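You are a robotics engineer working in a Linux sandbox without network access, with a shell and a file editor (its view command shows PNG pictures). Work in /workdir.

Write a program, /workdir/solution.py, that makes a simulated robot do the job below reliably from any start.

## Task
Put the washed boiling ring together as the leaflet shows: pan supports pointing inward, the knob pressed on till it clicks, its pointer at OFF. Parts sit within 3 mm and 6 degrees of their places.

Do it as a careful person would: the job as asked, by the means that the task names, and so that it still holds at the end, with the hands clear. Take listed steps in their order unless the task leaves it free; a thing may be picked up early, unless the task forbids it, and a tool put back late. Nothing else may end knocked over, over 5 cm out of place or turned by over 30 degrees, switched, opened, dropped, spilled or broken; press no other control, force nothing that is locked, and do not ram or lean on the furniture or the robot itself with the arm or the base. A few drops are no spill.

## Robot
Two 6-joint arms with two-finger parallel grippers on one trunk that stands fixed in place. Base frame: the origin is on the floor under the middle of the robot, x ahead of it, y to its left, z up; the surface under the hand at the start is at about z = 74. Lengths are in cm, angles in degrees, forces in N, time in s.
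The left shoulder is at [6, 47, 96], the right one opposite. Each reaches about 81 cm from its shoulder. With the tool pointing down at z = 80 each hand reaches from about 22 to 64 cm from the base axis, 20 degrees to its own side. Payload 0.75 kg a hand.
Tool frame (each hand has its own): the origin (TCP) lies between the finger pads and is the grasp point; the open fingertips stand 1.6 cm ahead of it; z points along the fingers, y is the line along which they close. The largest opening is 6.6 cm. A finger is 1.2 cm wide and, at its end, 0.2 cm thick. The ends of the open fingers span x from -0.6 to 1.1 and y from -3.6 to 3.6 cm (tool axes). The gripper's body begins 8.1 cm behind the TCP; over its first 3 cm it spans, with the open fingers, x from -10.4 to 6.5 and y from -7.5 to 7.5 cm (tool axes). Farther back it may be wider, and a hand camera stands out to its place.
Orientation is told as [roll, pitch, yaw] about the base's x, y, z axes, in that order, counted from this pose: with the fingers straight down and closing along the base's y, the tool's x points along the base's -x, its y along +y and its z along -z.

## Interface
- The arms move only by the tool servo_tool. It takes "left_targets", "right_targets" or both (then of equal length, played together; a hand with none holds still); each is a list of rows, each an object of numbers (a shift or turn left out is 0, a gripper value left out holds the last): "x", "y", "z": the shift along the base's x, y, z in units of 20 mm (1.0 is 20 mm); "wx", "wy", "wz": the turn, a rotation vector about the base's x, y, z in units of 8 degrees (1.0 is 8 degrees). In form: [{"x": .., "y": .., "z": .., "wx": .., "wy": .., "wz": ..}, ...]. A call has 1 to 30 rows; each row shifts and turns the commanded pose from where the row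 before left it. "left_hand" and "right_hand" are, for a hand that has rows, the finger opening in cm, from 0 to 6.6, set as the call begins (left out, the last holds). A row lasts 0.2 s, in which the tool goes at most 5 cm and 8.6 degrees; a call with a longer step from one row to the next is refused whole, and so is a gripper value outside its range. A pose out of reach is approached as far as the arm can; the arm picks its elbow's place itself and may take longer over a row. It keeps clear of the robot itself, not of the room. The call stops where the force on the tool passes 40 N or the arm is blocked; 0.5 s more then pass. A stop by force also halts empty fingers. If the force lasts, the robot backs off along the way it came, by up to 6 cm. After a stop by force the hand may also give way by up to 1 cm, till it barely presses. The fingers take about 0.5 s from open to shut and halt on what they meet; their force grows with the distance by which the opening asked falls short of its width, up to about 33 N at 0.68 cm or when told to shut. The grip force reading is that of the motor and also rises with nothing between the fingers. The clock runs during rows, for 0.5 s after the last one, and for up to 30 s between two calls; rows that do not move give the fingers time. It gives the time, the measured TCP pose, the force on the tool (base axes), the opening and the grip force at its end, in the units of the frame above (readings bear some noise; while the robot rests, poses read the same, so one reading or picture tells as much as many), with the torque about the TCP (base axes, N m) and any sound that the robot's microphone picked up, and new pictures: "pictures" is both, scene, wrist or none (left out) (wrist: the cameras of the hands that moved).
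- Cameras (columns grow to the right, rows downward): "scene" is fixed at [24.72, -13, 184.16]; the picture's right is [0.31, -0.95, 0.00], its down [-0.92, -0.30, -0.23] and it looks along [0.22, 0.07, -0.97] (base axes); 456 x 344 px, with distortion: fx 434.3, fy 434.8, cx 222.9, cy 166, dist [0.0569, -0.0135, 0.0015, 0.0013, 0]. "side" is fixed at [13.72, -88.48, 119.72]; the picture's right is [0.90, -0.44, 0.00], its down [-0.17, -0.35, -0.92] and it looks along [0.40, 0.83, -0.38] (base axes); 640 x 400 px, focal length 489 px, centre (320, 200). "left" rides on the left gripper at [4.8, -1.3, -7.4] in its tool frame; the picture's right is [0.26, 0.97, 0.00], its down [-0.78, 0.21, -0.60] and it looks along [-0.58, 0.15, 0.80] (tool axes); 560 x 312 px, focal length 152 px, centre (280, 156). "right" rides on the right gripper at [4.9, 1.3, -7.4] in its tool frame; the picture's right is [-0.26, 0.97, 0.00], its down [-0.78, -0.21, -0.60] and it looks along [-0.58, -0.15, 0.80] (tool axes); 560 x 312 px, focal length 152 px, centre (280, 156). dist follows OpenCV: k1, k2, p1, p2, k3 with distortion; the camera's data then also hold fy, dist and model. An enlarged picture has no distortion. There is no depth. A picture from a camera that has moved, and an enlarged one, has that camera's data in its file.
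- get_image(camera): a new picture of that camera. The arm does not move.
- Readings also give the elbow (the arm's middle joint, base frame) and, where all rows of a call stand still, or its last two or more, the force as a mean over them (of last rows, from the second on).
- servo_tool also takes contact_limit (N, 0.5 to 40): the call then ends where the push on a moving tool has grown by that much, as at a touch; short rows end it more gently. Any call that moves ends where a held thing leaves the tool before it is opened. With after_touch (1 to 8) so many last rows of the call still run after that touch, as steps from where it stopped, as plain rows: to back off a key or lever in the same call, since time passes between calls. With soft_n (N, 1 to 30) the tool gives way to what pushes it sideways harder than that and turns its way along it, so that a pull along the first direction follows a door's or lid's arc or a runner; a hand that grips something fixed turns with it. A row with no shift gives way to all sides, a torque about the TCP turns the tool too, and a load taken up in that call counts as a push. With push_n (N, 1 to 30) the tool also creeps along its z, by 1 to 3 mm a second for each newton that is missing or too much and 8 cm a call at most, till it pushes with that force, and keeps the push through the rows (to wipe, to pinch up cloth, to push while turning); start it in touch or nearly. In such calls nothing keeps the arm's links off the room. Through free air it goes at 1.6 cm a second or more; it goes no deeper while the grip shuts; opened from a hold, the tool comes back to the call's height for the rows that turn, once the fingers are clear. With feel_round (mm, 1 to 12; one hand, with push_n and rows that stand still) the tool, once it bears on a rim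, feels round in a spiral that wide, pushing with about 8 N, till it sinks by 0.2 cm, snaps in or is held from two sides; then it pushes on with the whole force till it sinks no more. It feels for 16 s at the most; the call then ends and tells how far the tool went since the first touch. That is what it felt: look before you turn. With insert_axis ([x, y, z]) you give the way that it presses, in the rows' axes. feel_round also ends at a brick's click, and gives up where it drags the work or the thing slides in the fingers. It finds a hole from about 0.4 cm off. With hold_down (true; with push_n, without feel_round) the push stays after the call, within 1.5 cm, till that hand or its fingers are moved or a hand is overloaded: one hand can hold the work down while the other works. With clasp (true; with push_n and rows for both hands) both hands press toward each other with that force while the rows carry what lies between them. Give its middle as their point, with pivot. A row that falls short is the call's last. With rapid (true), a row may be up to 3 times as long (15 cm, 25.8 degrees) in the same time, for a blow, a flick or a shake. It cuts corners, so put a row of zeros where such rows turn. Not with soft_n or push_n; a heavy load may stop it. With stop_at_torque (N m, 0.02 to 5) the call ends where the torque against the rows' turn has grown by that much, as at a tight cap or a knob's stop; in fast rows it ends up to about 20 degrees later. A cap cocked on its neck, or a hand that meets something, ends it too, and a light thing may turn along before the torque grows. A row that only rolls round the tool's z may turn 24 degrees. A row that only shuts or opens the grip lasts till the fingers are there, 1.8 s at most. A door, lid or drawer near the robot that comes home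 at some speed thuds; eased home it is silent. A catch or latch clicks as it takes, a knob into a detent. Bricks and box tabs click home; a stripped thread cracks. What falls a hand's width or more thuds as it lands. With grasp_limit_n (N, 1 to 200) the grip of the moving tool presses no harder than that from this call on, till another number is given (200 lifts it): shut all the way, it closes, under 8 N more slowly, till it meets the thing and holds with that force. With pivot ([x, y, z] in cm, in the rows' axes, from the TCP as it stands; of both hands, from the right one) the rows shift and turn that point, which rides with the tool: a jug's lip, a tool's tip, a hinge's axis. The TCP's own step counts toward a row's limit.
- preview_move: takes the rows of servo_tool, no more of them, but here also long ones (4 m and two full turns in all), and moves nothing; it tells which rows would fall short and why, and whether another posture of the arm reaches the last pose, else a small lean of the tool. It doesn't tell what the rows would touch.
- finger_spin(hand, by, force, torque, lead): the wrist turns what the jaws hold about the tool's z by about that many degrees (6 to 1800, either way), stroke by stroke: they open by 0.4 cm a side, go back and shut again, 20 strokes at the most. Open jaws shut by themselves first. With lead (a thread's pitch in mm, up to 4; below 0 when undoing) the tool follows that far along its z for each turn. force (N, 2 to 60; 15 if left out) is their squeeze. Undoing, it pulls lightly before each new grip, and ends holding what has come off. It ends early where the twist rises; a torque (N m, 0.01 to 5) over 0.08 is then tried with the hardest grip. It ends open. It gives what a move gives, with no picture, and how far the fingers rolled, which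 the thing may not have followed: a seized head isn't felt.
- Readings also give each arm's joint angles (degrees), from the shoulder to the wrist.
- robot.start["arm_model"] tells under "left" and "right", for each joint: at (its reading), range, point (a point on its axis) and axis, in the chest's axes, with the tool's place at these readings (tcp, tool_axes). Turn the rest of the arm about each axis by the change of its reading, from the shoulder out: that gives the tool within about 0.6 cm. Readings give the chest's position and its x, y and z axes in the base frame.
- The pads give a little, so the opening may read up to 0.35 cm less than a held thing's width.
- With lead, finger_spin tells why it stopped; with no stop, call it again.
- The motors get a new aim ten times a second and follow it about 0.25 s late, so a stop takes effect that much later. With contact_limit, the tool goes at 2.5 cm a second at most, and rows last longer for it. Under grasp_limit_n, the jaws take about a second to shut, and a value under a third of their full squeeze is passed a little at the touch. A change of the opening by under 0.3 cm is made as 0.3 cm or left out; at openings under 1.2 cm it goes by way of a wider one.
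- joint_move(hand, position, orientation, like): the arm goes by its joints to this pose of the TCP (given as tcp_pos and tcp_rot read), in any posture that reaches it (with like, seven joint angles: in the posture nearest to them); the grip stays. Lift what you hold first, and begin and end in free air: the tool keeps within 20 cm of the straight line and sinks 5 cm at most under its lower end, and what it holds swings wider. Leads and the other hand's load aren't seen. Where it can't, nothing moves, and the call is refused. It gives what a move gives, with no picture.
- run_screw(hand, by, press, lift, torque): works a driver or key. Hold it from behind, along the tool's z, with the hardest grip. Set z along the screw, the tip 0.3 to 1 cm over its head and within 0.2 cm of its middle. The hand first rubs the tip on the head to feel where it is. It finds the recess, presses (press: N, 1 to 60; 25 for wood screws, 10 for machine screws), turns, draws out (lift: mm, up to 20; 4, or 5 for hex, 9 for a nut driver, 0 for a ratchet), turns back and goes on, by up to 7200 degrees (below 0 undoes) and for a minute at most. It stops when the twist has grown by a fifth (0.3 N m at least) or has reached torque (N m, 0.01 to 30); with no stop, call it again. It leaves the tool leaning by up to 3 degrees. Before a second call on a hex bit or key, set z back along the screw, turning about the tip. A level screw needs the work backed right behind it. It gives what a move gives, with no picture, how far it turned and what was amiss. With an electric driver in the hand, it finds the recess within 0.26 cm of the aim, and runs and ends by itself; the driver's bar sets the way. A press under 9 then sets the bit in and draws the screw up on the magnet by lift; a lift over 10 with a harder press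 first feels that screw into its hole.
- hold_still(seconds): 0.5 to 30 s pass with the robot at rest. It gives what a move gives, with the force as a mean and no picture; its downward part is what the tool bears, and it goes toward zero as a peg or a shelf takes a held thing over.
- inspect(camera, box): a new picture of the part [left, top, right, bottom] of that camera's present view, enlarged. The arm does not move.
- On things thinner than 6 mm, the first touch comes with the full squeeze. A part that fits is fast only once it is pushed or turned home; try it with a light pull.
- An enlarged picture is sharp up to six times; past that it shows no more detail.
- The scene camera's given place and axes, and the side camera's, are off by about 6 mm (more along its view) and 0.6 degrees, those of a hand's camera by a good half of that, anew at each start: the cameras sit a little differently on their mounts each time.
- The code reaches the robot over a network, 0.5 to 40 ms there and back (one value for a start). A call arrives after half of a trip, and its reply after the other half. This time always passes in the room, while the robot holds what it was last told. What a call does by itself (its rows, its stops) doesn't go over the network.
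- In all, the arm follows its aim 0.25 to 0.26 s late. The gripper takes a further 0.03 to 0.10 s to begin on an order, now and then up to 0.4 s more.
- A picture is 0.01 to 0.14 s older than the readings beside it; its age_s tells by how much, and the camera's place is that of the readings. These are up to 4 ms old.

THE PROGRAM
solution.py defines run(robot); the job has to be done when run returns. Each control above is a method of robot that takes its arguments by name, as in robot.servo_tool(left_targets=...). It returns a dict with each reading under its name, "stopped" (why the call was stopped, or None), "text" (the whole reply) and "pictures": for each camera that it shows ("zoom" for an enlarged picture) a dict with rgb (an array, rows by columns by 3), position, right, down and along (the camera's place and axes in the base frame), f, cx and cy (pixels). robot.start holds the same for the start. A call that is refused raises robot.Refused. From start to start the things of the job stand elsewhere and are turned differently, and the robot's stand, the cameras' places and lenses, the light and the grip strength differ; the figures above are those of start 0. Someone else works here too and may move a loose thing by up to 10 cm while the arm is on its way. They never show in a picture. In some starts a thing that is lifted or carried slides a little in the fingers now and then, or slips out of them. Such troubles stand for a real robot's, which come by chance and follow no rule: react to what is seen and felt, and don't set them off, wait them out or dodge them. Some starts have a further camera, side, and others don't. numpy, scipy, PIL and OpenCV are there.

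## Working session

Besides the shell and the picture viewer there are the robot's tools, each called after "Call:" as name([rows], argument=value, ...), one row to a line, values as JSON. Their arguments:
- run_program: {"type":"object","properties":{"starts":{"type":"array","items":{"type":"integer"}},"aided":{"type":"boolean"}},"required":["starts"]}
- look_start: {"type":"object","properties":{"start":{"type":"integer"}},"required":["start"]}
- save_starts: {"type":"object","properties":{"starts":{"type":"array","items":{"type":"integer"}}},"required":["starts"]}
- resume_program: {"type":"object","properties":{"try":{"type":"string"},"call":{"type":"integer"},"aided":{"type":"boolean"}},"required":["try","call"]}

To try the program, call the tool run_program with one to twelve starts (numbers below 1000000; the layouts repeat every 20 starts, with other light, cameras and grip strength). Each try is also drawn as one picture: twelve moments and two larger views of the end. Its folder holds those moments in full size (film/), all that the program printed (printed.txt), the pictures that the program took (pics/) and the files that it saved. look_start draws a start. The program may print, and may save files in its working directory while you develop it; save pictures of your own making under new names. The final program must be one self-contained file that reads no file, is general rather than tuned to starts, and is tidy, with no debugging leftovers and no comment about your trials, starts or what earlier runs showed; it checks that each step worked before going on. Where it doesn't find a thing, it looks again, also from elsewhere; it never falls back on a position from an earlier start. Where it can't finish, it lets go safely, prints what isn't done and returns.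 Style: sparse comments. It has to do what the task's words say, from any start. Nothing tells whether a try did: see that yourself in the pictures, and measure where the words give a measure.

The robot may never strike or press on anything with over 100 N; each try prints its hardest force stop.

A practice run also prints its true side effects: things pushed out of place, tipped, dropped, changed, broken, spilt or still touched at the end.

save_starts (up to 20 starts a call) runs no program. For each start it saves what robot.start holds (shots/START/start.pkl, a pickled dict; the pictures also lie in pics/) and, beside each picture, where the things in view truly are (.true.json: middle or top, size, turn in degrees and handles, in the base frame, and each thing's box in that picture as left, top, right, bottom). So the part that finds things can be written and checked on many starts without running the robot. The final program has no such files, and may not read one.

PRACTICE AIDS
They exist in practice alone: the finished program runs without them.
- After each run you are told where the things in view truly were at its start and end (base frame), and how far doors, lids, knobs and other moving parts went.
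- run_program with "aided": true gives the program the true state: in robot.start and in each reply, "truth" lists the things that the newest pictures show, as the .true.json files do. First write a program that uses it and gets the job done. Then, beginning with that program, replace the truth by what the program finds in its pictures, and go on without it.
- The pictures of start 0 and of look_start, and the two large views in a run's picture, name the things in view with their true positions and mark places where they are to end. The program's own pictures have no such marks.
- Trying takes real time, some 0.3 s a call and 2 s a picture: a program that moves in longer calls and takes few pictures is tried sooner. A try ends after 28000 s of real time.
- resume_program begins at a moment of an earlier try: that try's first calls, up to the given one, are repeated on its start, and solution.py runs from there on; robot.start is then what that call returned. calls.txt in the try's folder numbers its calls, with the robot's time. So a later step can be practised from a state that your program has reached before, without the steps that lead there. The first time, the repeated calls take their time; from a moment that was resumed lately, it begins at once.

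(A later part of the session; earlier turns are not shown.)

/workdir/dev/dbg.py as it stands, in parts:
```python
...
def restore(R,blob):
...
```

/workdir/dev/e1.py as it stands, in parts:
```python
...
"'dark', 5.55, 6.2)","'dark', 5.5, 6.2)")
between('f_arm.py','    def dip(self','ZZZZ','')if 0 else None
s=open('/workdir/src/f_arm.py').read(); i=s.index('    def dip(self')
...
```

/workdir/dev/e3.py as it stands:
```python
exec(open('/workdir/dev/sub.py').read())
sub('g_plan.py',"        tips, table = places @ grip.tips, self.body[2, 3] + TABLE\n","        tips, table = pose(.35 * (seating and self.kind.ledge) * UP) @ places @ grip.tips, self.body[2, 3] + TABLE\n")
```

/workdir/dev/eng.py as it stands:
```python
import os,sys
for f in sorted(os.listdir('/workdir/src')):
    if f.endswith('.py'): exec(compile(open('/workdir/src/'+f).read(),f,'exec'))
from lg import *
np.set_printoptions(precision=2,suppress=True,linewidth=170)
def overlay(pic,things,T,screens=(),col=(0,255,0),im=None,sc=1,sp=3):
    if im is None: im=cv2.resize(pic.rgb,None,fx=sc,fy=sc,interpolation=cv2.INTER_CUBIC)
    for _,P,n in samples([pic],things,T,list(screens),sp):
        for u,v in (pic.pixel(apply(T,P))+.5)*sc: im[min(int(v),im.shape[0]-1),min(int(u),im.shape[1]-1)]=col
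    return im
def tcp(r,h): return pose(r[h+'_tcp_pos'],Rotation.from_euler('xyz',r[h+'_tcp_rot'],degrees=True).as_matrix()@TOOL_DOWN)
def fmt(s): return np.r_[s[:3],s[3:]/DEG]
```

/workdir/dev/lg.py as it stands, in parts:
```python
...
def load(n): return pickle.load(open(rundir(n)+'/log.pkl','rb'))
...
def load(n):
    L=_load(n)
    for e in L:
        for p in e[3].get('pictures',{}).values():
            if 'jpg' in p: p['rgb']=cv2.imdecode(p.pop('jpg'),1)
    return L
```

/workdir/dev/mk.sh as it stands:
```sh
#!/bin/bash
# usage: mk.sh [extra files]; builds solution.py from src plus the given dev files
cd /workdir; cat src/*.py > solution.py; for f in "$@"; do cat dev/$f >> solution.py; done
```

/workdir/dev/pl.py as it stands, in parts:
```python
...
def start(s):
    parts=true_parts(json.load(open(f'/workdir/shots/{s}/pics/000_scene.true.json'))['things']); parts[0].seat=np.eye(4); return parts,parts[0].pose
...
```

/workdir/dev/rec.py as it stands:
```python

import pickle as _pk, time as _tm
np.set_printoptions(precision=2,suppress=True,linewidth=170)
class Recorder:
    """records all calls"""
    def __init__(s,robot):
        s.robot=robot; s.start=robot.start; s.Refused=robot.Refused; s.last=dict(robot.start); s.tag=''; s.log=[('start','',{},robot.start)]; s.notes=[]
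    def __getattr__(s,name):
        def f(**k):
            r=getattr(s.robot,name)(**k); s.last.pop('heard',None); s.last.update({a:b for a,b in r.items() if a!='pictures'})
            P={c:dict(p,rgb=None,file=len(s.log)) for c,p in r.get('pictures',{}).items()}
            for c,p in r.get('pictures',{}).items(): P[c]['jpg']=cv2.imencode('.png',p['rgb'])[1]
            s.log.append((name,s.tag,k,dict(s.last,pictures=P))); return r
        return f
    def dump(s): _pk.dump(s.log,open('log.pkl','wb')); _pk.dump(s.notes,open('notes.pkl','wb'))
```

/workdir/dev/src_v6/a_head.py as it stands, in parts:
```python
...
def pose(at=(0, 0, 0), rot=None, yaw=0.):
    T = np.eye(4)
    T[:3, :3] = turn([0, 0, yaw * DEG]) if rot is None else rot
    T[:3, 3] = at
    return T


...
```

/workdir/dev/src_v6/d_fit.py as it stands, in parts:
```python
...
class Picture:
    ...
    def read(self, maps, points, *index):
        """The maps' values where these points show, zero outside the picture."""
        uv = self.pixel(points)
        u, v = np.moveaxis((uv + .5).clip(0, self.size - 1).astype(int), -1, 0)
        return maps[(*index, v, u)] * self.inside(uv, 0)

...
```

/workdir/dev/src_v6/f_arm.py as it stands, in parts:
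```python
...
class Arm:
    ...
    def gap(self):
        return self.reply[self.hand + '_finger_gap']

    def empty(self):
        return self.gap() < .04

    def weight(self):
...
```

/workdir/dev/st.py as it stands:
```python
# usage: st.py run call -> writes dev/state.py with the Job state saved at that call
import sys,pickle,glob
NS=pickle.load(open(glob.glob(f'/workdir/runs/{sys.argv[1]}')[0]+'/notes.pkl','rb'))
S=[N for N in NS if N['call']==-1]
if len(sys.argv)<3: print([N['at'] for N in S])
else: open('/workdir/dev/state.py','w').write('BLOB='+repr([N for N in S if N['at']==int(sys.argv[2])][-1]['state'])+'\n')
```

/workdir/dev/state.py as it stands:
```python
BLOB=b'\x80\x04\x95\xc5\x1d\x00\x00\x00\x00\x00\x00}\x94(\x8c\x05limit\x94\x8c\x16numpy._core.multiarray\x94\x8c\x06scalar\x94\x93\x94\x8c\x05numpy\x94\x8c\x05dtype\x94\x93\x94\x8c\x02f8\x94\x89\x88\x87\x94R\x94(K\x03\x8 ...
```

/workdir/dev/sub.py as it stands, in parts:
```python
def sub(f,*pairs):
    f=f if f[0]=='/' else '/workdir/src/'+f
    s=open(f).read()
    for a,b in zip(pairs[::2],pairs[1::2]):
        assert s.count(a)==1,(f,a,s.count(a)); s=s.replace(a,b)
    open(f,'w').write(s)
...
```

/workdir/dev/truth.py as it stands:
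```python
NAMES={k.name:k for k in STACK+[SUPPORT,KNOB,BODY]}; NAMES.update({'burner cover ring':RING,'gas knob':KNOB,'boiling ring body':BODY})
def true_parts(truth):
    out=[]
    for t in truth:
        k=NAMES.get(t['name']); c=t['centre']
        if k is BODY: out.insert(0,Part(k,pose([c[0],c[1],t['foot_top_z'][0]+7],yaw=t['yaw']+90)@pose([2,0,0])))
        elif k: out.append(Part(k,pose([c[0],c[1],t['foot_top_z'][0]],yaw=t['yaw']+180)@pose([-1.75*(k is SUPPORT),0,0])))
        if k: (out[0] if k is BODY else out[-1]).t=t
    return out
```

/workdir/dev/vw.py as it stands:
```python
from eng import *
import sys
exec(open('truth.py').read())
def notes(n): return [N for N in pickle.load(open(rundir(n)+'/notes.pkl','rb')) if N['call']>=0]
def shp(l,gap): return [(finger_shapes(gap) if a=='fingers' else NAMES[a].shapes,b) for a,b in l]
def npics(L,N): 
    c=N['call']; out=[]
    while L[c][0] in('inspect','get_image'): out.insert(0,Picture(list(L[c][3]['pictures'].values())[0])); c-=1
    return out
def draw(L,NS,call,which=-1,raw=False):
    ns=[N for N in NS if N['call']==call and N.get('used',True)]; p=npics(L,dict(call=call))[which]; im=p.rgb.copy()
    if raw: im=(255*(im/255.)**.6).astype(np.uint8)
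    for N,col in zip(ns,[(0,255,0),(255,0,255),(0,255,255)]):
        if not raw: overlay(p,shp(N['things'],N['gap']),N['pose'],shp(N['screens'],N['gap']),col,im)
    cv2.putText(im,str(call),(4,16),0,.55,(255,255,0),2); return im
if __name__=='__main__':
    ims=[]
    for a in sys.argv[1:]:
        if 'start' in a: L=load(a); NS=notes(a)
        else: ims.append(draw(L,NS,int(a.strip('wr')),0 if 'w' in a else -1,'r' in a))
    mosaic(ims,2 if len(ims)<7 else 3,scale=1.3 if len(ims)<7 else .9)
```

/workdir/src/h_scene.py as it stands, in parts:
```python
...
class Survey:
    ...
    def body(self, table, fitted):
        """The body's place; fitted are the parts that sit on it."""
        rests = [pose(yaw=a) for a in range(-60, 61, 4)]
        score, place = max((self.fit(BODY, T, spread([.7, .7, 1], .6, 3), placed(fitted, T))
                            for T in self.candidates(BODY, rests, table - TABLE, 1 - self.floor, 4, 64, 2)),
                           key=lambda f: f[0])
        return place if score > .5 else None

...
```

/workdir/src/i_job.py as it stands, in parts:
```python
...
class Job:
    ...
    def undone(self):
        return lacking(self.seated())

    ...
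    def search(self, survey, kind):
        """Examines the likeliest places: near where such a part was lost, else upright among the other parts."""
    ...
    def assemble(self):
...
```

View /workdir/v/a.png

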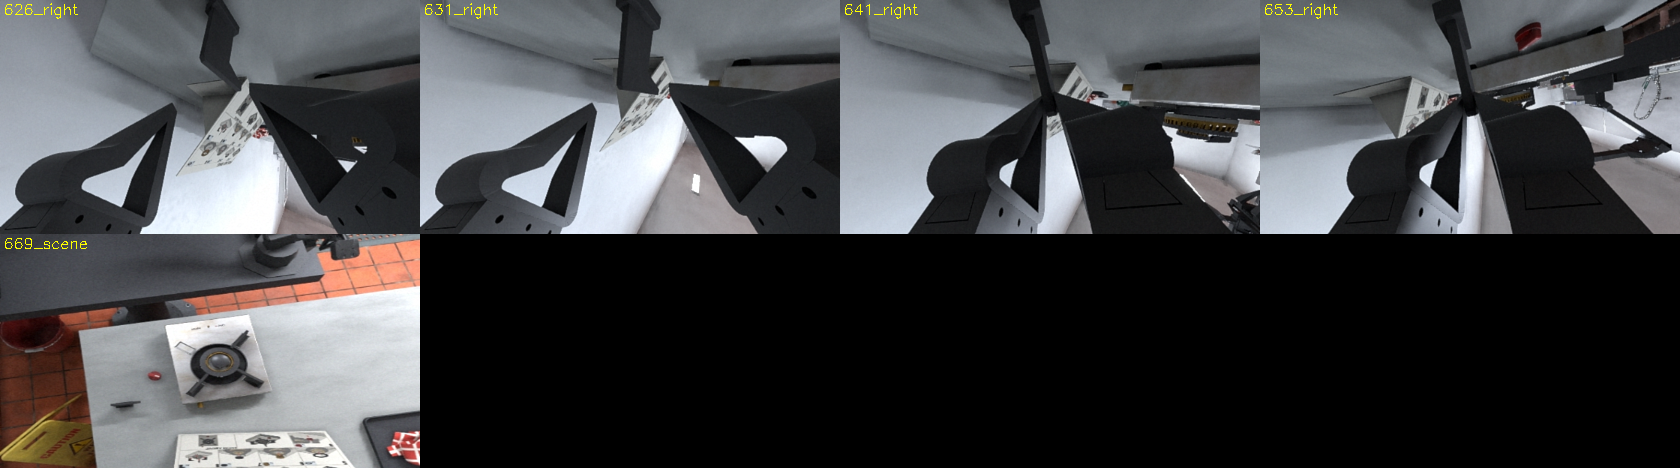

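```bash
cd /workdir; cat > solution.py <<'E'
def run(robot):
    print('\n'.join(l for l in robot.start['text'].split('\n') if not l.startswith(('left','chest','truth')))[:900])
    print([(t['name'],t['centre'],t['foot_top_z'],t['tilt']) for t in robot.start.get('truth',[]) if t['name']=='pan support' and t['centre'][1]<5])
    r=robot.hold_still(seconds=1); print(r['right_force'],r['right_tcp_pos'])
E
```

```text
(no output)
```

Call:
resume_program(try="047_start212", call=597, aided=true)

```text
start 212: the program ran to its end; ended at 892 s after 1 calls; force stops 1, the hardest at 40 N; side effects: ring support3 is still touched; picture: runs/051_start212/film.png
truly, at the start (base frame, cm): boiling ring body middle [46.5, 21.5, 78.5], turned -90.0 degrees; pan support middle [30.5, -12.0, 78.1], turned -91.0 degrees; pan support middle [34.7, -12.5, 78.1], turned -92.0 degrees; pan support middle [45.8, -12.1, 78.1], turned -100.0 degrees; pan support middle [70.2, -6.9, 78.1], turned -84.0 degrees; drip dish middle [38.4, 54.9, 74.9], turned -89.0 degrees; burner head middle [55.3, 43.3, 76.5], turned -102.0 degrees; large flame crown middle [32.4, 1.0, 75.1], turned -93.0 degrees; burner cover ring middle [60.9, -2.6, 74.4], turned -87.0 degrees; small flame crown middle [40.5, 40.6, 75.7], turned 45.0 degrees; burner cap middle [67.9, 52.9, 74.8], turned -110.0 degrees; gas knob middle [48.5, 2.0, 75.1], turned -116.0 degrees
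truly, at the end (base frame, cm): boiling ring body middle [46.5, 21.5, 78.5], turned -90.0 degrees; pan support middle [55.6, 14.5, 85.1], turned -45.0 degrees; pan support middle [55.5, 28.5, 85.1], turned 45.0 degrees; pan support middle [41.4, 28.5, 85.1], turned 135.0 degrees; pan support middle [64.0, 4.1, 78.4], turned -128.0 degrees; drip dish middle [48.5, 21.5, 81.9], turned -97.0 degrees; burner head middle [48.4, 21.6, 83.9], turned -133.0 degrees; large flame crown middle [48.4, 21.6, 84.9], turned -84.0 degrees; burner cover ring middle [48.4, 21.6, 85.8], turned -114.0 degrees; small flame crown middle [48.4, 21.6, 85.5], turned 94.0 degrees; burner cap middle [48.3, 21.6, 87.4], turned -160.0 degrees; gas knob middle [48.5, 2.0, 75.1], turned -116.0 degrees; boiling ring leaflet middle [84.8, 24.7, 87.3], turned -98.0 degrees
time: 890.5
right_tcp_pos: [61.69, 0.8, 82.73]
right_tcp_rot: [-7.6, -58.9, 56.2]
right_force: [-0.5, -0.7, 0.9]
right_wrist_torque: [-0.13, 0.08, 0.18]
right_finger_gap: 0.76
right_grip_force: 29.2
right_joint angles: [38.6, 60.8, 0.0, 53.8, 49.3, 10.0, -58.0]
right_elbow: [28.69, -28.9, 105.42]
right joints allow a turn about the tool's z of: [230.0, -120.0]
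stops so far: 1, the hardest at 40 N
stopped in row 24 (right hand): the force on the tool passed its limit at 40 N (the readings are from after the stop); the commanded pose is now the measured one
[('pan support', [64.0, 4.1, 78.5], [74.2, 82.8], 6)]
[-2.7, -1.6, 0.8] [61.7, 0.77, 82.68]
```

```bash
cd /workdir/dev; python st.py 048_start210 200; cat > x12.py <<'E'
def _main(R):
    J=restore(R,BLOB)
    for a in J.arms.values():
        if a.load: a.load.sure=False; a.load.pose=J.body.pose@pose(4.42*UP)
        a.load=None; a.aim=a.read()+a.bias
    J.assemble(); print('Not put on',[k.name for k in J.undone()])
E
./mk.sh rec.py truth.py dbg.py state.py x12.py; awk 'length>120' ../src/*.py
```

```text
(no output)
```

Call:
resume_program(try="047_start210", call=265, aided=true)

```text
start 210: the program ran to its end; ended at 1422 s after 647 calls; force stops 0; side effects: none; picture: runs/052_start210/film.png
truly, at the start (base frame, cm): boiling ring body middle [47.1, 6.4, 78.5], turned -88.0 degrees; pan support middle [34.3, -25.9, 78.1], turned -99.0 degrees; pan support middle [41.1, -26.6, 78.1], turned -72.0 degrees; pan support middle [49.0, -26.4, 78.1], turned -74.0 degrees; pan support middle [57.5, -26.0, 78.1], turned -119.0 degrees; drip dish middle [38.1, 33.9, 74.9], turned -4.0 degrees; burner head middle [55.6, 27.1, 76.5], turned -91.0 degrees; large flame crown middle [35.7, -14.8, 75.1], turned -90.0 degrees; burner cover ring middle [59.1, -14.8, 74.4], turned -92.0 degrees; small flame crown middle [54.8, 39.3, 75.7], turned 125.0 degrees; burner cap middle [63.8, 39.0, 74.8], turned 4.0 degrees; gas knob middle [47.1, -18.0, 75.1], turned -100.0 degrees
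truly, at the end (base frame, cm): boiling ring body middle [47.2, 6.4, 78.5], turned -88.0 degrees; pan support middle [56.5, -0.3, 85.1], turned -44.0 degrees; pan support middle [41.8, 13.3, 85.1], turned 137.0 degrees; pan support middle [55.9, 13.7, 85.1], turned 49.0 degrees; pan support middle [42.3, -0.8, 85.1], turned -133.0 degrees; drip dish middle [49.2, 6.5, 81.9], turned 34.0 degrees; burner head middle [49.2, 6.5, 83.9], turned -83.0 degrees; large flame crown middle [49.2, 6.5, 84.9], turned 26.0 degrees; burner cover ring middle [49.2, 6.5, 85.8], turned 14.0 degrees; small flame crown middle [49.3, 6.4, 85.5], turned 87.0 degrees; burner cap middle [49.4, 6.4, 87.4], turned -24.0 degrees; gas knob middle [33.5, 5.9, 82.1], turned -88.0 degrees
Not put on []
 cpu 184
```

```bash
cd /workdir; grep 'Looking\|EXAMINE\|TAKE\|FAILED\|LAY\|RECHECK\|dip' runs/052_start210/dbg.txt | cut -c1-170 | head -50; grep RECHECK runs/052_start210/dbg.txt | tail -5; cd dev; ./mk.sh rec.py truth.py dbg.py
```

```text
  EXAMINE #24 cover ring True 352 m0.88 [36.2 15.5 82.0] 5; 351 m0.86 [36.2 15.5 82.0] 5  TRUE c[-12.38 9.27 1.00] err[-0.04 0.09 0.16] tilt 6
  RECHECK #24 large flame crown True shown 1.00 tint 0.00
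  EXAMINE #36 large flame crown True 712 m0.86 [40.0 29.8 74.9] 0; 709 m0.86 [40.0 29.8 74.9] 0  TRUE c[-7.99 23.42 -5.90] err[-0.01 0.02 -0.10] tilt 0
  RECHECK #36 burner head False shown 1.00 tint 1.00
TAKE large flame crown left lean 14 w 1.8 cost 1.6 at [40.00 29.76 73.82] tilt 0.2 yaw -32.7 #36 t=533
   dip #74 short -0.01 F [-9 8 -3]
TAKE cover ring left lean -7 w 1.7 cost 0.4 at [36.22 15.47 81.64] tilt 4.6 yaw 137.7 #85 t=606
   dip #123 short 0.06 F [-8 10 -3]
TAKE small flame crown left lean -14 w 4.6 cost 0.4 at [54.58 39.77 73.85] tilt 0.0 yaw 0.0 #134 t=665
   dip #178 short 0.10 F [-3 4 -0]
   dip #194 short -0.57 F [-1 1 1]
TAKE burner cap left lean -14 w 5.0 cost 0.3 at [63.61 39.45 73.92] tilt 0.0 yaw -0.0 #206 t=751
   dip #245 short 0.11 F [4 -3 10]
TAKE pan support right lean -39 w 4.4 cost 2.8 at [33.92 -27.76 73.91] tilt 0.6 yaw 81.3 #258 t=852
   dip #296 short 0.06 F [-4 -3 -1]
TAKE pan support right lean -21 w 0.8 cost 5.2 RELAY at [49.41 -28.05 73.87] tilt 0.7 yaw 106.5 #308 t=916
 LAY [36.11 4.02 80.86] tilt 0.0 yaw -98.4 #329
   dip #341 short 0.31 F [-6 -9 3]
TAKE pan support left lean 33 w 4.4 cost 1.9 at [36.29 4.33 80.86] tilt 0.0 yaw -98.4 #348 t=1006
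   dip #392 short 0.14 F [-7 3 3]
TAKE pan support right lean -14 w 0.8 cost 0.1 at [56.71 -27.47 73.84] tilt 0.3 yaw 61.4 #407 t=1095
   dip #446 short 0.79 F [-6 -9 11]
   dip #465 short -0.02 F [-7 -8 -2]
TAKE pan support right lean -21 w 0.8 cost 3.1 RELAY at [41.56 -28.30 73.84] tilt 0.5 yaw 108.3 #476 t=1172
 LAY [36.43 4.27 80.81] tilt 0.0 yaw 46.0 #496
   dip #508 short 0.14 F [-0 1 0]
TAKE pan support left lean -7 w 0.8 cost 0.2 at [36.62 4.53 80.81] tilt 0.0 yaw 46.0 #514 t=1242
   dip #550 short -0.13 F [-5 3 1]
TAKE knob right lean -14 w 1.3 cost 0.3 at [47.05 -17.91 73.79] tilt 0.1 yaw 57.9 #563 t=1307
TAKE knob right lean 14 w 1.3 cost 0.6 at [47.11 -17.82 73.75] tilt 1.1 yaw 80.9 #572 t=1318
   dip #608 short 0.01 F [-5 -7 2]
  RECHECK #647 pan support False shown 1.00 tint 1.00
  RECHECK #647 pan support False shown 1.00 tint 1.00
  RECHECK #647 pan support False shown 1.00 tint 1.00
  RECHECK #647 pan support False shown 1.00 tint 1.00
  RECHECK #647 burner cap False shown 1.00 tint 1.00
  RECHECK #647 pan support False shown 1.00 tint 1.00
  RECHECK #647 pan support False shown 1.00 tint 1.00
  RECHECK #647 pan support False shown 1.00 tint 1.00
  RECHECK #647 pan support False shown 1.00 tint 1.00
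  RECHECK #647 burner cap False shown 1.00 tint 1.00
```

Call:
run_program(starts=[33,34,35,36,37,38,39], aided=true)

```text
start 33: the program ran to its end; ended at 1100 s after 713 calls; force stops 0; side effects: none; picture: runs/053_start33/film.png
truly, at the start (base frame, cm): boiling ring body middle [49.1, 2.4, 78.5], turned -93.0 degrees; pan support middle [34.9, -30.6, 78.1], turned -82.0 degrees; pan support middle [41.0, -31.0, 78.1], turned -66.0 degrees; pan support middle [49.3, -31.6, 78.1], turned -109.0 degrees; pan support middle [56.4, -32.8, 78.1], turned -97.0 degrees; drip dish middle [36.9, 34.2, 74.9], turned 134.0 degrees; burner head middle [59.6, 25.1, 76.5], turned -76.0 degrees; large flame crown middle [35.6, -19.5, 75.1], turned -93.0 degrees; burner cover ring middle [63.0, -20.2, 74.4], turned -102.0 degrees; small flame crown middle [57.4, 38.3, 75.7], turned -1.0 degrees; burner cap middle [71.0, 29.4, 74.8], turned -156.0 degrees; gas knob middle [46.0, -19.5, 75.1], turned -94.0 degrees
truly, at the end (base frame, cm): boiling ring body middle [49.1, 2.4, 78.5], turned -93.0 degrees; pan support middle [44.5, 9.7, 85.1], turned 134.0 degrees; pan support middle [43.8, -4.4, 85.1], turned -138.0 degrees; pan support middle [57.8, -5.2, 85.1], turned -48.0 degrees; pan support middle [58.5, 8.9, 85.1], turned 42.0 degrees; drip dish middle [51.2, 2.3, 81.9], turned 6.0 degrees; burner head middle [51.1, 2.2, 83.9], turned -59.0 degrees; large flame crown middle [51.1, 2.1, 84.9], turned -15.0 degrees; burner cover ring middle [51.2, 2.2, 85.8], turned -79.0 degrees; small flame crown middle [51.2, 2.2, 85.5], turned 15.0 degrees; burner cap middle [51.2, 2.1, 87.4], turned 172.0 degrees; gas knob middle [35.5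, 3.1, 82.1], turned -92.0 degrees
The boiling ring is put together.
 cpu 217

start 34: the program ran to its end; ended at 990 s after 661 calls; force stops 0; side effects: none; picture: runs/053_start34/film.png
truly, at the start (base frame, cm): boiling ring body middle [45.1, 1.4, 78.5], turned -93.0 degrees; pan support middle [34.7, -30.3, 78.1], turned -95.0 degrees; pan support middle [44.0, -28.7, 78.1], turned -86.0 degrees; pan support middle [49.2, -32.9, 78.1], turned -85.0 degrees; pan support middle [66.8, -18.1, 78.1], turned -103.0 degrees; drip dish middle [35.1, 34.6, 74.9], turned 168.0 degrees; burner head middle [61.4, 23.5, 76.5], turned -101.0 degrees; large flame crown middle [35.7, -19.8, 75.1], turned -90.0 degrees; burner cover ring middle [57.4, -20.7, 74.4], turned -92.0 degrees; small flame crown middle [65.0, 37.7, 75.7], turned 14.0 degrees; burner cap middle [56.5, 38.6, 74.8], turned 144.0 degrees; gas knob middle [46.6, -18.1, 75.1], turned 47.0 degrees
truly, at the end (base frame, cm): boiling ring body middle [45.1, 1.4, 78.5], turned -93.0 degrees; pan support middle [54.5, 8.0, 85.1], turned 42.0 degrees; pan support middle [40.5, 8.7, 85.1], turned 132.0 degrees; pan support middle [39.7, -5.4, 85.1], turned -138.0 degrees; pan support middle [53.8, -6.1, 85.1], turned -49.0 degrees; drip dish middle [47.2, 1.2, 81.9], turned 57.0 degrees; burner head middle [47.2, 1.2, 83.9], turned -124.0 degrees; large flame crown middle [47.3, 1.2, 84.9], turned -18.0 degrees; burner cover ring middle [47.3, 1.3, 85.8], turned -114.0 degrees; small flame crown middle [47.2, 1.2, 85.5], turned -20.0 degrees; burner cap middle [47.2, 1.3, 87.4], turned 141.0 degrees; gas knob middle [31.5, 2.2, 82.1], turned -93.0 degrees
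The boiling ring is put together.
 cpu 174

start 35: the program ran to its end; ended at 1166 s after 772 calls; force stops 0; side effects: none; picture: runs/053_start35/film.png
truly, at the start (base frame, cm): boiling ring body middle [51.4, -7.9, 78.5], turned -90.0 degrees; pan support middle [30.7, -41.1, 78.1], turned -88.0 degrees; pan support middle [43.4, -37.5, 78.1], turned -92.0 degrees; pan support middle [50.4, -41.8, 78.1], turned -86.0 degrees; pan support middle [68.5, -36.2, 78.1], turned -117.0 degrees; drip dish middle [35.8, 16.0, 74.9], turned -89.0 degrees; burner head middle [56.7, 13.4, 76.5], turned -79.0 degrees; large flame crown middle [34.9, -28.7, 75.1], turned -89.0 degrees; burner cover ring middle [55.5, -29.2, 74.4], turned -86.0 degrees; small flame crown middle [53.9, 27.8, 75.7], turned 174.0 degrees; burner cap middle [63.8, 25.8, 74.8], turned 122.0 degrees; gas knob middle [44.9, -26.0, 75.1], turned 116.0 degrees
truly, at the end (base frame, cm): boiling ring body middle [51.4, -7.9, 78.5], turned -90.0 degrees; pan support middle [60.4, -0.8, 85.1], turned 45.0 degrees; pan support middle [46.3, -15.0, 85.1], turned -135.0 degrees; pan support middle [46.4, -0.8, 85.1], turned 135.0 degrees; pan support middle [60.4, -14.9, 85.1], turned -45.0 degrees; drip dish middle [53.5, -7.9, 81.9], turned -131.0 degrees; burner head middle [53.4, -7.8, 83.9], turned -48.0 degrees; large flame crown middle [53.4, -7.7, 84.9], turned -8.0 degrees; burner cover ring middle [53.4, -7.8, 85.8], turned -147.0 degrees; small flame crown middle [53.4, -7.8, 85.5], turned 74.0 degrees; burner cap middle [53.4, -7.9, 87.4], turned 132.0 degrees; gas knob middle [37.7, -7.9, 82.1], turned -90.0 degrees
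The boiling ring is put together.
 cpu 168

start 36: the program ran to its end; ended at 1415 s after 922 calls; force stops 0; side effects: none; picture: runs/053_start36/film.png
truly, at the start (base frame, cm): boiling ring body middle [51.3, 12.2, 78.5], turned -87.0 degrees; pan support middle [37.4, -22.3, 78.1], turned -95.0 degrees; pan support middle [45.7, -21.8, 78.1], turned -84.0 degrees; pan support middle [52.3, -20.9, 78.1], turned -103.0 degrees; pan support middle [70.4, -20.3, 78.1], turned -81.0 degrees; drip dish middle [40.6, 39.9, 74.9], turned -15.0 degrees; burner head middle [58.2, 34.7, 76.5], turned -98.0 degrees; large flame crown middle [36.9, -10.5, 75.1], turned -92.0 degrees; burner cover ring middle [61.5, -10.0, 74.4], turned -90.0 degrees; small flame crown middle [56.4, 45.8, 75.7], turned -179.0 degrees; burner cap middle [75.2, 45.2, 74.8], turned -88.0 degrees; gas knob middle [48.8, -6.7, 75.1], turned -50.0 degrees
truly, at the end (base frame, cm): boiling ring body middle [51.3, 12.2, 78.5], turned -87.0 degrees; pan support middle [60.0, 19.7, 85.1], turned 47.0 degrees; pan support middle [46.5, 4.9, 85.1], turned -132.0 degrees; pan support middle [60.7, 5.6, 85.1], turned -42.0 degrees; pan support middle [45.9, 18.9, 85.1], turned 138.0 degrees; drip dish middle [53.4, 12.2, 81.9], turned -121.0 degrees; burner head middle [53.2, 12.3, 83.9], turned -121.0 degrees; large flame crown middle [53.2, 12.3, 84.9], turned -49.0 degrees; burner cover ring middle [53.2, 12.3, 85.8], turned -30.0 degrees; small flame crown middle [53.2, 12.3, 85.5], turned 145.0 degrees; burner cap middle [53.2, 12.2, 87.4], turned -95.0 degrees; gas knob middle [37.6, 11.5, 82.1], turned -87.0 degrees
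Looking again: the left arm stopped: stopped in row 10 (left hand): the held thing left the tool; the commande
The boiling ring is put together.
 cpu 250

start 37: the program ran to its end; ended at 1140 s after 741 calls; force stops 0; side effects: none; picture: runs/053_start37/film.png
truly, at the start (base frame, cm): boiling ring body middle [47.9, 2.4, 78.5], turned -91.0 degrees; pan support middle [34.2, -31.1, 78.1], turned -67.0 degrees; pan support middle [41.4, -32.0, 78.1], turned -92.0 degrees; pan support middle [52.5, -30.4, 78.1], turned -98.0 degrees; pan support middle [60.3, -31.2, 78.1], turned -77.0 degrees; drip dish middle [33.7, 31.4, 74.9], turned 111.0 degrees; burner head middle [54.3, 24.2, 76.5], turned -90.0 degrees; large flame crown middle [37.7, -18.3, 75.1], turned -87.0 degrees; burner cover ring middle [59.1, -18.7, 74.4], turned 177.0 degrees; small flame crown middle [50.5, 34.3, 75.7], turned 28.0 degrees; burner cap middle [65.2, 21.9, 74.8], turned 176.0 degrees; gas knob middle [49.1, -18.8, 75.1], turned -47.0 degrees
truly, at the end (base frame, cm): boiling ring body middle [47.9, 2.4, 78.5], turned -91.0 degrees; pan support middle [57.1, 9.2, 85.1], turned 44.0 degrees; pan support middle [42.9, -4.5, 85.1], turned -136.0 degrees; pan support middle [56.8, -4.7, 85.1], turned -46.0 degrees; pan support middle [43.0, 9.6, 85.1], turned 134.0 degrees; drip dish middle [50.0, 2.4, 81.9], turned -4.0 degrees; burner head middle [50.0, 2.3, 83.9], turned -80.0 degrees; large flame crown middle [50.0, 2.3, 84.9], turned 165.0 degrees; burner cover ring middle [50.0, 2.3, 85.8], turned -165.0 degrees; small flame crown middle [49.9, 2.4, 85.5], turned -63.0 degrees; burner cap middle [49.9, 2.4, 87.4], turned 175.0 degrees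; gas knob middle [34.2, 2.7, 82.1], turned -90.0 degrees
The boiling ring is put together.
 cpu 226

start 38: the program ran to its end; ended at 1167 s after 787 calls; force stops 0; side effects: none; picture: runs/053_start38/film.png
truly, at the start (base frame, cm): boiling ring body middle [45.5, 15.5, 78.5], turned -90.0 degrees; pan support middle [27.6, -12.9, 78.1], turned -84.0 degrees; pan support middle [37.2, -16.0, 78.1], turned -96.0 degrees; pan support middle [49.6, -16.5, 78.1], turned -98.0 degrees; pan support middle [65.0, -4.7, 78.1], turned -90.0 degrees; drip dish middle [39.3, 40.4, 74.9], turned -90.0 degrees; burner head middle [55.6, 38.5, 76.5], turned -80.0 degrees; large flame crown middle [35.7, -4.8, 75.1], turned -90.0 degrees; burner cover ring middle [56.5, -5.0, 74.4], turned -90.0 degrees; small flame crown middle [67.1, 39.6, 75.7], turned 108.0 degrees; burner cap middle [60.8, 54.0, 74.8], turned -66.0 degrees; gas knob middle [45.8, -3.5, 75.1], turned -143.0 degrees
truly, at the end (base frame, cm): boiling ring body middle [45.5, 15.5, 78.5], turned -90.0 degrees; pan support middle [54.6, 8.5, 85.1], turned -45.0 degrees; pan support middle [54.5, 22.5, 85.1], turned 46.0 degrees; pan support middle [40.5, 8.4, 85.1], turned -135.0 degrees; pan support middle [40.4, 22.5, 85.1], turned 135.0 degrees; drip dish middle [47.5, 15.4, 81.9], turned -66.0 degrees; burner head middle [47.4, 15.4, 83.9], turned -110.0 degrees; large flame crown middle [47.4, 15.4, 84.9], turned -167.0 degrees; burner cover ring middle [47.5, 15.4, 85.8], turned -60.0 degrees; small flame crown middle [47.5, 15.4, 85.5], turned 79.0 degrees; burner cap middle [47.5, 15.3, 87.4], turned -118.0 degrees; gas knob middle [31.8, 15.5, 82.1], turned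 -89.0 degrees
Looking again: the right arm stopped: stopped in row 8 (right hand): the held thing left the tool; the command
Looking again: the knob is not where it was.
The boiling ring is put together.
 cpu 205

start 39: the program ran to its end; ended at 1271 s after 850 calls; force stops 1, the hardest at 40 N; side effects: none; picture: runs/053_start39/film.png
truly, at the start (base frame, cm): boiling ring body middle [46.9, -8.7, 78.5], turned -92.0 degrees; pan support middle [34.7, -41.1, 78.1], turned -116.0 degrees; pan support middle [42.6, -41.7, 78.1], turned -95.0 degrees; pan support middle [46.8, -36.9, 78.1], turned -89.0 degrees; pan support middle [70.2, -35.5, 78.1], turned -117.0 degrees; drip dish middle [37.0, 19.0, 74.9], turned -167.0 degrees; burner head middle [54.2, 14.3, 76.5], turned -90.0 degrees; large flame crown middle [37.8, -29.7, 75.1], turned -91.0 degrees; burner cover ring middle [58.2, -34.6, 74.4], turned -126.0 degrees; small flame crown middle [66.1, 23.6, 75.7], turned 172.0 degrees; burner cap middle [64.1, 9.4, 74.8], turned 175.0 degrees; gas knob middle [46.6, -25.8, 75.1], turned -178.0 degrees
truly, at the end (base frame, cm): boiling ring body middle [46.9, -8.7, 78.5], turned -92.0 degrees; pan support middle [55.7, -16.1, 85.1], turned -47.0 degrees; pan support middle [41.5, -15.6, 85.1], turned -137.0 degrees; pan support middle [56.2, -2.0, 85.1], turned 43.0 degrees; pan support middle [42.1, -1.6, 85.1], turned 133.0 degrees; drip dish middle [49.0, -8.9, 81.9], turned -64.0 degrees; burner head middle [48.9, -8.9, 83.9], turned -49.0 degrees; large flame crown middle [48.9, -8.9, 84.9], turned -92.0 degrees; burner cover ring middle [49.0, -8.9, 85.8], turned -127.0 degrees; small flame crown middle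 [48.9, -8.9, 85.5], turned 180.0 degrees; burner cap middle [49.0, -9.0, 87.4], turned 174.0 degrees; gas knob middle [33.2, -8.2, 82.1], turned -93.0 degrees
Looking again: the right arm stopped: stopped in row 6 (right hand): the force on the tool passed its limit at
Looking again: the right arm stopped: stopped in row 1 (right hand): the held thing left the tool; the command
The boiling ring is put together.
 cpu 270
```

```bash
cd /workdir; grep -h RECHECK runs/053*/dbg.txt | awk '{print $3,$4,$(NF-4),$(NF-2),$NF}' | sort | uniq -c; for f in runs/053*/dbg.txt; do awk '/^TAKE/{k=$2} /dip #/&&(k=="large"||k=="cover"){printf "%s:%s ",k,$4} /CHECK (large|cover)/{printf "| "}' $f; echo; done; grep -B7 -A12 'Looking again: the right arm stopped: stopped in row 6' runs/053_start39/dbg.txt | cut -c1-190
```

```text
      1 burner cap False 1.00 0.73
      1 burner cap False 1.00 0.94
      1 burner cap False 1.00 0.96
      3 burner cap False 1.00 0.98
      4 burner cap False 1.00 1.00
      1 drip dish False 1.00 0.99
      1 large flame False 1.00 1.00
     35 pan support False 1.00 1.00
large:0.10 | cover:0.10 | 
large:-0.00 | cover:-0.03 | 
large:-0.25 large:-0.03 | cover:-0.15 | 
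large:-0.05 | cover:0.34 cover:0.02 cover:0.02 | 
large:-0.02 | cover:0.02 | 
large:-0.21 large:-0.04 | cover:-0.10 | 
large:0.02 | cover:0.06 cover:0.05 | 
   CHECK burner cap OK #384 m=0.88 n=226 q=0.64/0.64 d[0.1 -0.1 0.0 0.1 -0.6 0.0] [0.02 -0.16 5.53] tilt 0.6 yaw -50.0  TRUE c[0.11 -0.23 6.40] err[-0.09 0.07 -0.02] tilt 0
TAKE pan support right lean -28 w 0.8 cost 1.9 at [34.34 -42.81 73.87] tilt 0.5 yaw 64.4 #387 t=546
   part #392 m=0.93 n=281 q=0.65/0.65 d[0.1 0.3 -0.3 -0.6 0.7 0.1] [-13.96 -34.44 -7.25] tilt 0.8 yaw 65.7  TRUE c[-13.06 -32.81 -2.90] err[-0.17 0.02 -0.22] tilt 0 yaw 66
   part #398 m=0.93 n=322 q=0.65/0.65 d[-0.0 -0.0 0.0 -0.0 -0.2 0.0] [-13.96 -34.46 -7.23] tilt 0.7 yaw 65.7  TRUE c[-13.06 -32.81 -2.90] err[-0.18 -0.01 -0.20] tilt 0 yaw 66
   lifted #403 burden 7.44 of 15.10
   load #406 m=0.89 n=320 q=0.60/0.60 d[0.1 -0.0 0.2 -0.9 -0.0 -0.1] gap 0.76 [-13.81 -34.26 -3.98] tilt 1.4 yaw 65.5  TRUE c[-13.07 -32.71 0.30] err[-0.11 0.08 -0.13] tilt 1 yaw 66
 SEAT [8.32 -8.32 0.00] tilt 0.0 yaw 135.0 #406
Looking again: the right arm stopped: stopped in row 6 (right hand): the force on the tool passed its limit at 40 N (the readings are from after the stop); the commanded pose is now the meas
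 LAY [34.17 -42.59 73.56] tilt 0.7 yaw 64.5 #408
   see_load FAILED #415 m=0.42 n=254 q=0.07/0.36 WIDE d[0.0 -0.2 -0.4 -1.6 -7.4 -9.4] 
   dip #417 short 0.07 F [-4 -3 2]
  anyhow #435 pan support 1.30 [36 -39 78] 1; 1.28 [36 -39 78] 0; 1.15 [36 -39 80] 159; 1.11 [73 48 79] 155
   body #439 m=0.94 n=31 q=0.83 d[0.0 0.1 0.2 0.2 0.1 -0.2]
   see_body FAILED #443 m=0.00 n=0 q=0.00 d[0.0 0.0 0.0 0.0 0.0 0.0] 
   body #447 m=0.88 n=418 q=0.63 d[-0.1 0.2 0.3 0.3 0.1 0.2]
  EXAMINE #447 pan support True 364 m0.89 [35.8 -38.9 78.0] 0; 363 m0.87 [35.8 -38.9 78.0] 0  TRUE c[-12.34 -30.68 -2.90] err[-0.01 -0.06 0.02] tilt 0 yaw 71
  RECHECK #447 burner cap False shown 1.00 tint 0.96
SURVEY #447 t=666 knob [46.7 -25.7 75.0]; support [47.2 -36.8 78.0]; support [70.7 -35.1 78.1]; support [43.0 -41.8 78.1]; support [35.8 -38.9 78.0]
TAKE pan support right lean -28 w 0.8 cost 1.9 at [35.21 -40.52 73.85] tilt 0.3 yaw 69.7 #447 t=666
   part #452 m=0.96 n=268 q=0.69/0.69 d[-0.2 0.2 -0.3 0.0 0.8 0.0] [-13.11 -32.55 -7.31] tilt 0.9 yaw 70.9  TRUE c[-12.34 -30.68 -2.90] err[-0.20 -0.15 -0.29] tilt 0 yaw 71
```

```bash
cd /workdir/dev; cat c2.py | head -20; python c2.py 053_start39 right 401 410; python - <<'E'
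from eng import *
L=load('053_start39')
for i in (407,408):
    print(i,L[i][0],len(L[i][2].get('right_targets',[])))
    print(np.array([[r[k] for k in ('x','y','z','wx','wy','wz')] for r in L[i][2].get('right_targets',[])])[:9]*[2,2,2,8,8,8])
    print('\n'.join(l for l in L[i][3]['text'].split('\n') if not l.startswith(('left','chest','truth')))[:800])
E
python vw.py 053_start39 406w 415w
```

```text
import sys
from eng import *
n,h,a,b=sys.argv[1],sys.argv[2],int(sys.argv[3]),int(sys.argv[4]); L=load(n)
last=None
for i in range(a,b+1):
    name,_,k,r=L[i]
    if name!='servo_tool' or h+'_targets' not in k: continue
    rows=k[h+'_targets']; s=np.sum([[x.get(c,0) for c in('x','y','z','wx','wy','wz')] for x in rows],0)*[2,2,2,8,8,8]
    q,m=joints(h,tcp(r,h))
    print(i,len(rows),s.round(2),'->',np.array(r[h+'_tcp_pos']),'q',(q/DEG).round(2),'margin %.2f'%m,np.round(r[h+'_force']),'REACH' if 'out of reach' in r['text'] else '')
401 3 [-0.03 -0.01 -0.12  0.25 -0.03 -0.26] -> [ 33.72 -42.48  81.16] q [ 21.37  20.68 120.26 -19.18  63.87 154.92] margin 24.76 [0. 1. 4.] 
402 4 [0. 0. 0. 0. 0. 0.] -> [ 33.76 -42.5   81.14] q [ 21.33  20.66 120.3  -19.25  63.71 154.93] margin 24.78 [3. 2. 4.] 
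403 9 [ 0.65  0.29  3.91  0.99 -1.9   0.27] -> [ 33.78 -42.45  84.19] q [ 21.2   15.8  119.75 -18.24  68.16 152.73] margin 25.19 [-1. -1. -8.] 
407 3 [0. 0. 0. 0. 0. 0.] -> [ 33.86 -42.41  84.28] q [ 21.26  15.69 119.63 -18.29  68.23 152.82] margin 25.14 [-0.  0. -8.] 
408 30 [14.4  14.74  2.03  0.72  1.9  55.76] -> [ 34.67 -40.23  83.8 ] q [ 26.58  17.2  118.74 -21.66  66.7  146.3 ] margin 24.76 [-1.  0. -1.] 
409 3 [0. 0. 0. 0. 0. 0.] -> [ 34.65 -40.24  83.79] q [ 26.56  17.19 118.77 -21.63  66.69 146.55] margin 24.77 [ 2.  2. -0.] 
410 30 [ -0.43  -1.92  -0.69  -0.05   0.67 -11.33] -> [ 34.15 -42.15  83.19] q [ 21.84  18.27 118.72 -18.86  67.61 151.06] margin 24.70 [-4. -1. -0.] 
407 servo_tool 3
[[0. 0. 0. 0. 0. 0.]
 [0. 0. 0. 0. 0. 0.]
 [0. 0. 0. 0. 0. 0.]]
time: 575.7
right_tcp_pos: [33.86, -42.41, 84.28]
right_tcp_rot: [0.5, -27.9, -121.3]
right_force: [-0.4, 0.4, -7.7]
right_mean force: [-0.3, 0.05, -7.54]
right_wrist_torque: [0.05, -0.15, 0.03]
right_finger_gap: 0.76
right_grip_force: 22.6
right_joint angles: [21.2, 15.7, 0.0, 119.6, -18.2, 68.2, 152.7]
right_elbow: [18.89, -41.99, 123.3]
right joints allow a turn about the tool's z of: [20.0, -320.0]
408 servo_tool 30
[[-0.15 -0.01 -0.71 -0.55  1.17  0.32]
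 [ 0.39  0.94 -0.04  0.07  0.14  6.28]
 [ 0.39  0.94 -0.04  0.07  0.14  6.28]
 [ 0.43  0.88 -0.39  0.03  0.01  2.48]
 [ 0.43  0.88 -0.39  0.03  0.01  2.48]
 [ 0.38  0.78  0.02 -0.02  0.08  1.87]
 [ 0.38  0.78  0.02 -0.02  0.08  1.87]
 [ 0.39  0.71  0.01  0.03  0.03  1.58]
 [ 0.39  0.71  0.01  0.03  0.03  1.58]]
time: 577.3
right_tcp_pos: [34.67, -40.23, 83.8]
right_tcp_rot: [-0.7, -28.6, -106.9]
right_force: [-0.6, 0.0, -1.0]
right_wrist_torque: [0.08, -0.16, 0.09]
right_finger_gap: 1.09
right_grip_force: 0.3
right_joint angles: [26.6, 17.2, 0.0, 118.8, -21.7, 66.6, 146.3]
right_elbow: [19.0, -40.52, 122.91]
right joints allow a turn about the tool's z of: [20.0, -320.0]
stops so far: 1, the hardest at 40 N
stopped in row 6 (right hand): the force on the tool passed its limit at 40 N (the readings are from after the stop); the commanded pose is now the measured one
```

View /workdir/v/a.png

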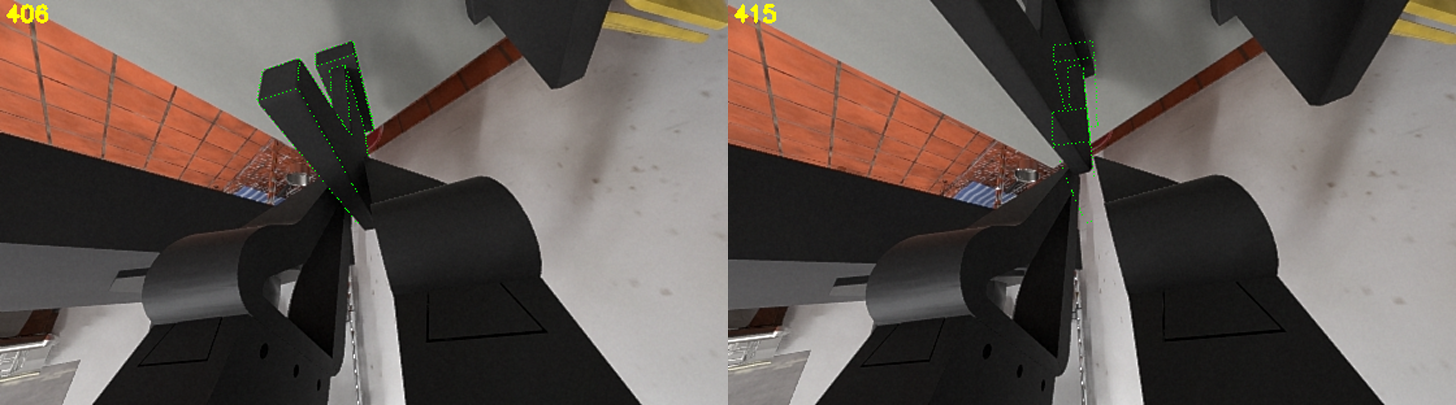

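```bash
cd /workdir/dev; python - <<'E'
import pickle,glob,re,numpy as np,collections
D=collections.defaultdict(list)
for d in sorted(glob.glob('/workdir/runs/053*')+glob.glob('/workdir/runs/043*')):
    L=pickle.load(open(d+'/log.pkl','rb')); k=None
    for l in open(d+'/dbg.txt'):
        if l.startswith('TAKE'): k=l.split()[1]; h='left' if ' left ' in l else 'right'
        m=re.match(r'\s+(load|lifted|dip) #(\d+)',l)
        if m:
            i=int(m.group(2))-(m.group(1)=='lifted'); r=L[i][3]; D[k].append((r[h+'_grip_force'],r[h+'_finger_gap']))
for k,v in D.items(): print(k,len(v),sorted(v)[:4])
E
```

```text
drip 112 [(22.5, 0.22), (22.9, 0.22), (22.9, 0.25), (23.0, 0.25)]
burner 216 [(22.3, 4.87), (22.4, 2.52), (22.7, 2.52), (22.7, 2.52)]
large 113 [(22.5, 1.76), (22.7, 1.76), (22.8, 1.74), (22.8, 1.76)]
cover 134 [(22.4, 1.68), (22.8, 1.68), (23.0, 1.68), (23.0, 1.68)]
small 109 [(22.7, 4.51), (22.9, 4.51), (22.9, 4.51), (22.9, 4.51)]
pan 535 [(0.5, 0.95), (18.0, 0.0), (22.3, 0.76), (22.6, 0.76)]
knob 110 [(22.9, 3.75), (23.1, 3.75), (23.2, 3.75), (23.2, 3.75)]
```

```bash
cd /workdir; cat > /tmp/e.py <<'E'
exec(open('/workdir/dev/sub.py').read())
sub('f_arm.py',"        return self.gap() < .04\n","        return self.gap() < .04 or self.reply[self.hand + '_grip_force'] < 5\n")
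E
python /tmp/e.py; dev/mk.sh; cat -s solution.py | diff - solution.py | grep -c '^>' ; python - <<'E'
import re,ast
s=open('/workdir/solution.py').read()
print(len(s.splitlines()),'lines; longest',max(map(len,s.splitlines())),'; runs of 3+ blank lines:',len(re.findall(r'\n{4,}',s)))
print([l.strip() for l in s.splitlines() if re.search(r'print\(|open\(|pickle|truth',l)])
t=ast.parse(s); defs={n.name for n in ast.walk(t) if isinstance(n,(ast.FunctionDef,ast.ClassDef))}|{x.id for n in t.body if isinstance(n,ast.Assign) for x in ast.walk(n.targets[0]) if isinstance(x,ast.Name)}
print('unused:',[d for d in defs if len(re.findall(r'\b'+d+r'\b',s))<2])
print('\n'.join(l.strip() for l in s.splitlines() if l.strip().startswith('#') and '----' not in l))
E
```

```text
81
1808 lines; longest 120 ; runs of 3+ blank lines: 3
["print(f'Looking again: {trouble}.')", "print('Not put on:', ', '.join(kind.name for kind in job.undone()))", "print('The boiling ring is put together.')"]
unused: ['run']
# The body's frame has its origin on the deck under the burner, x away from the knob, z up.
# A part's frame has its origin under its middle; x is where a nose or a pointer points.
# From over the nose the hand's camera can't see the foot.
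# A row that falls short leaves the robot's own aim behind this one.
# A support that is out of reach square on is pinched askew; the closing fingers turn it straight.
# Feeling round shifts what lies loose under a guide, and turns a support in the fingers.
# A fingertip between the load and its guide must not be opened there.
# A support that has caught on the socket's rim tips toward where the room is.
```

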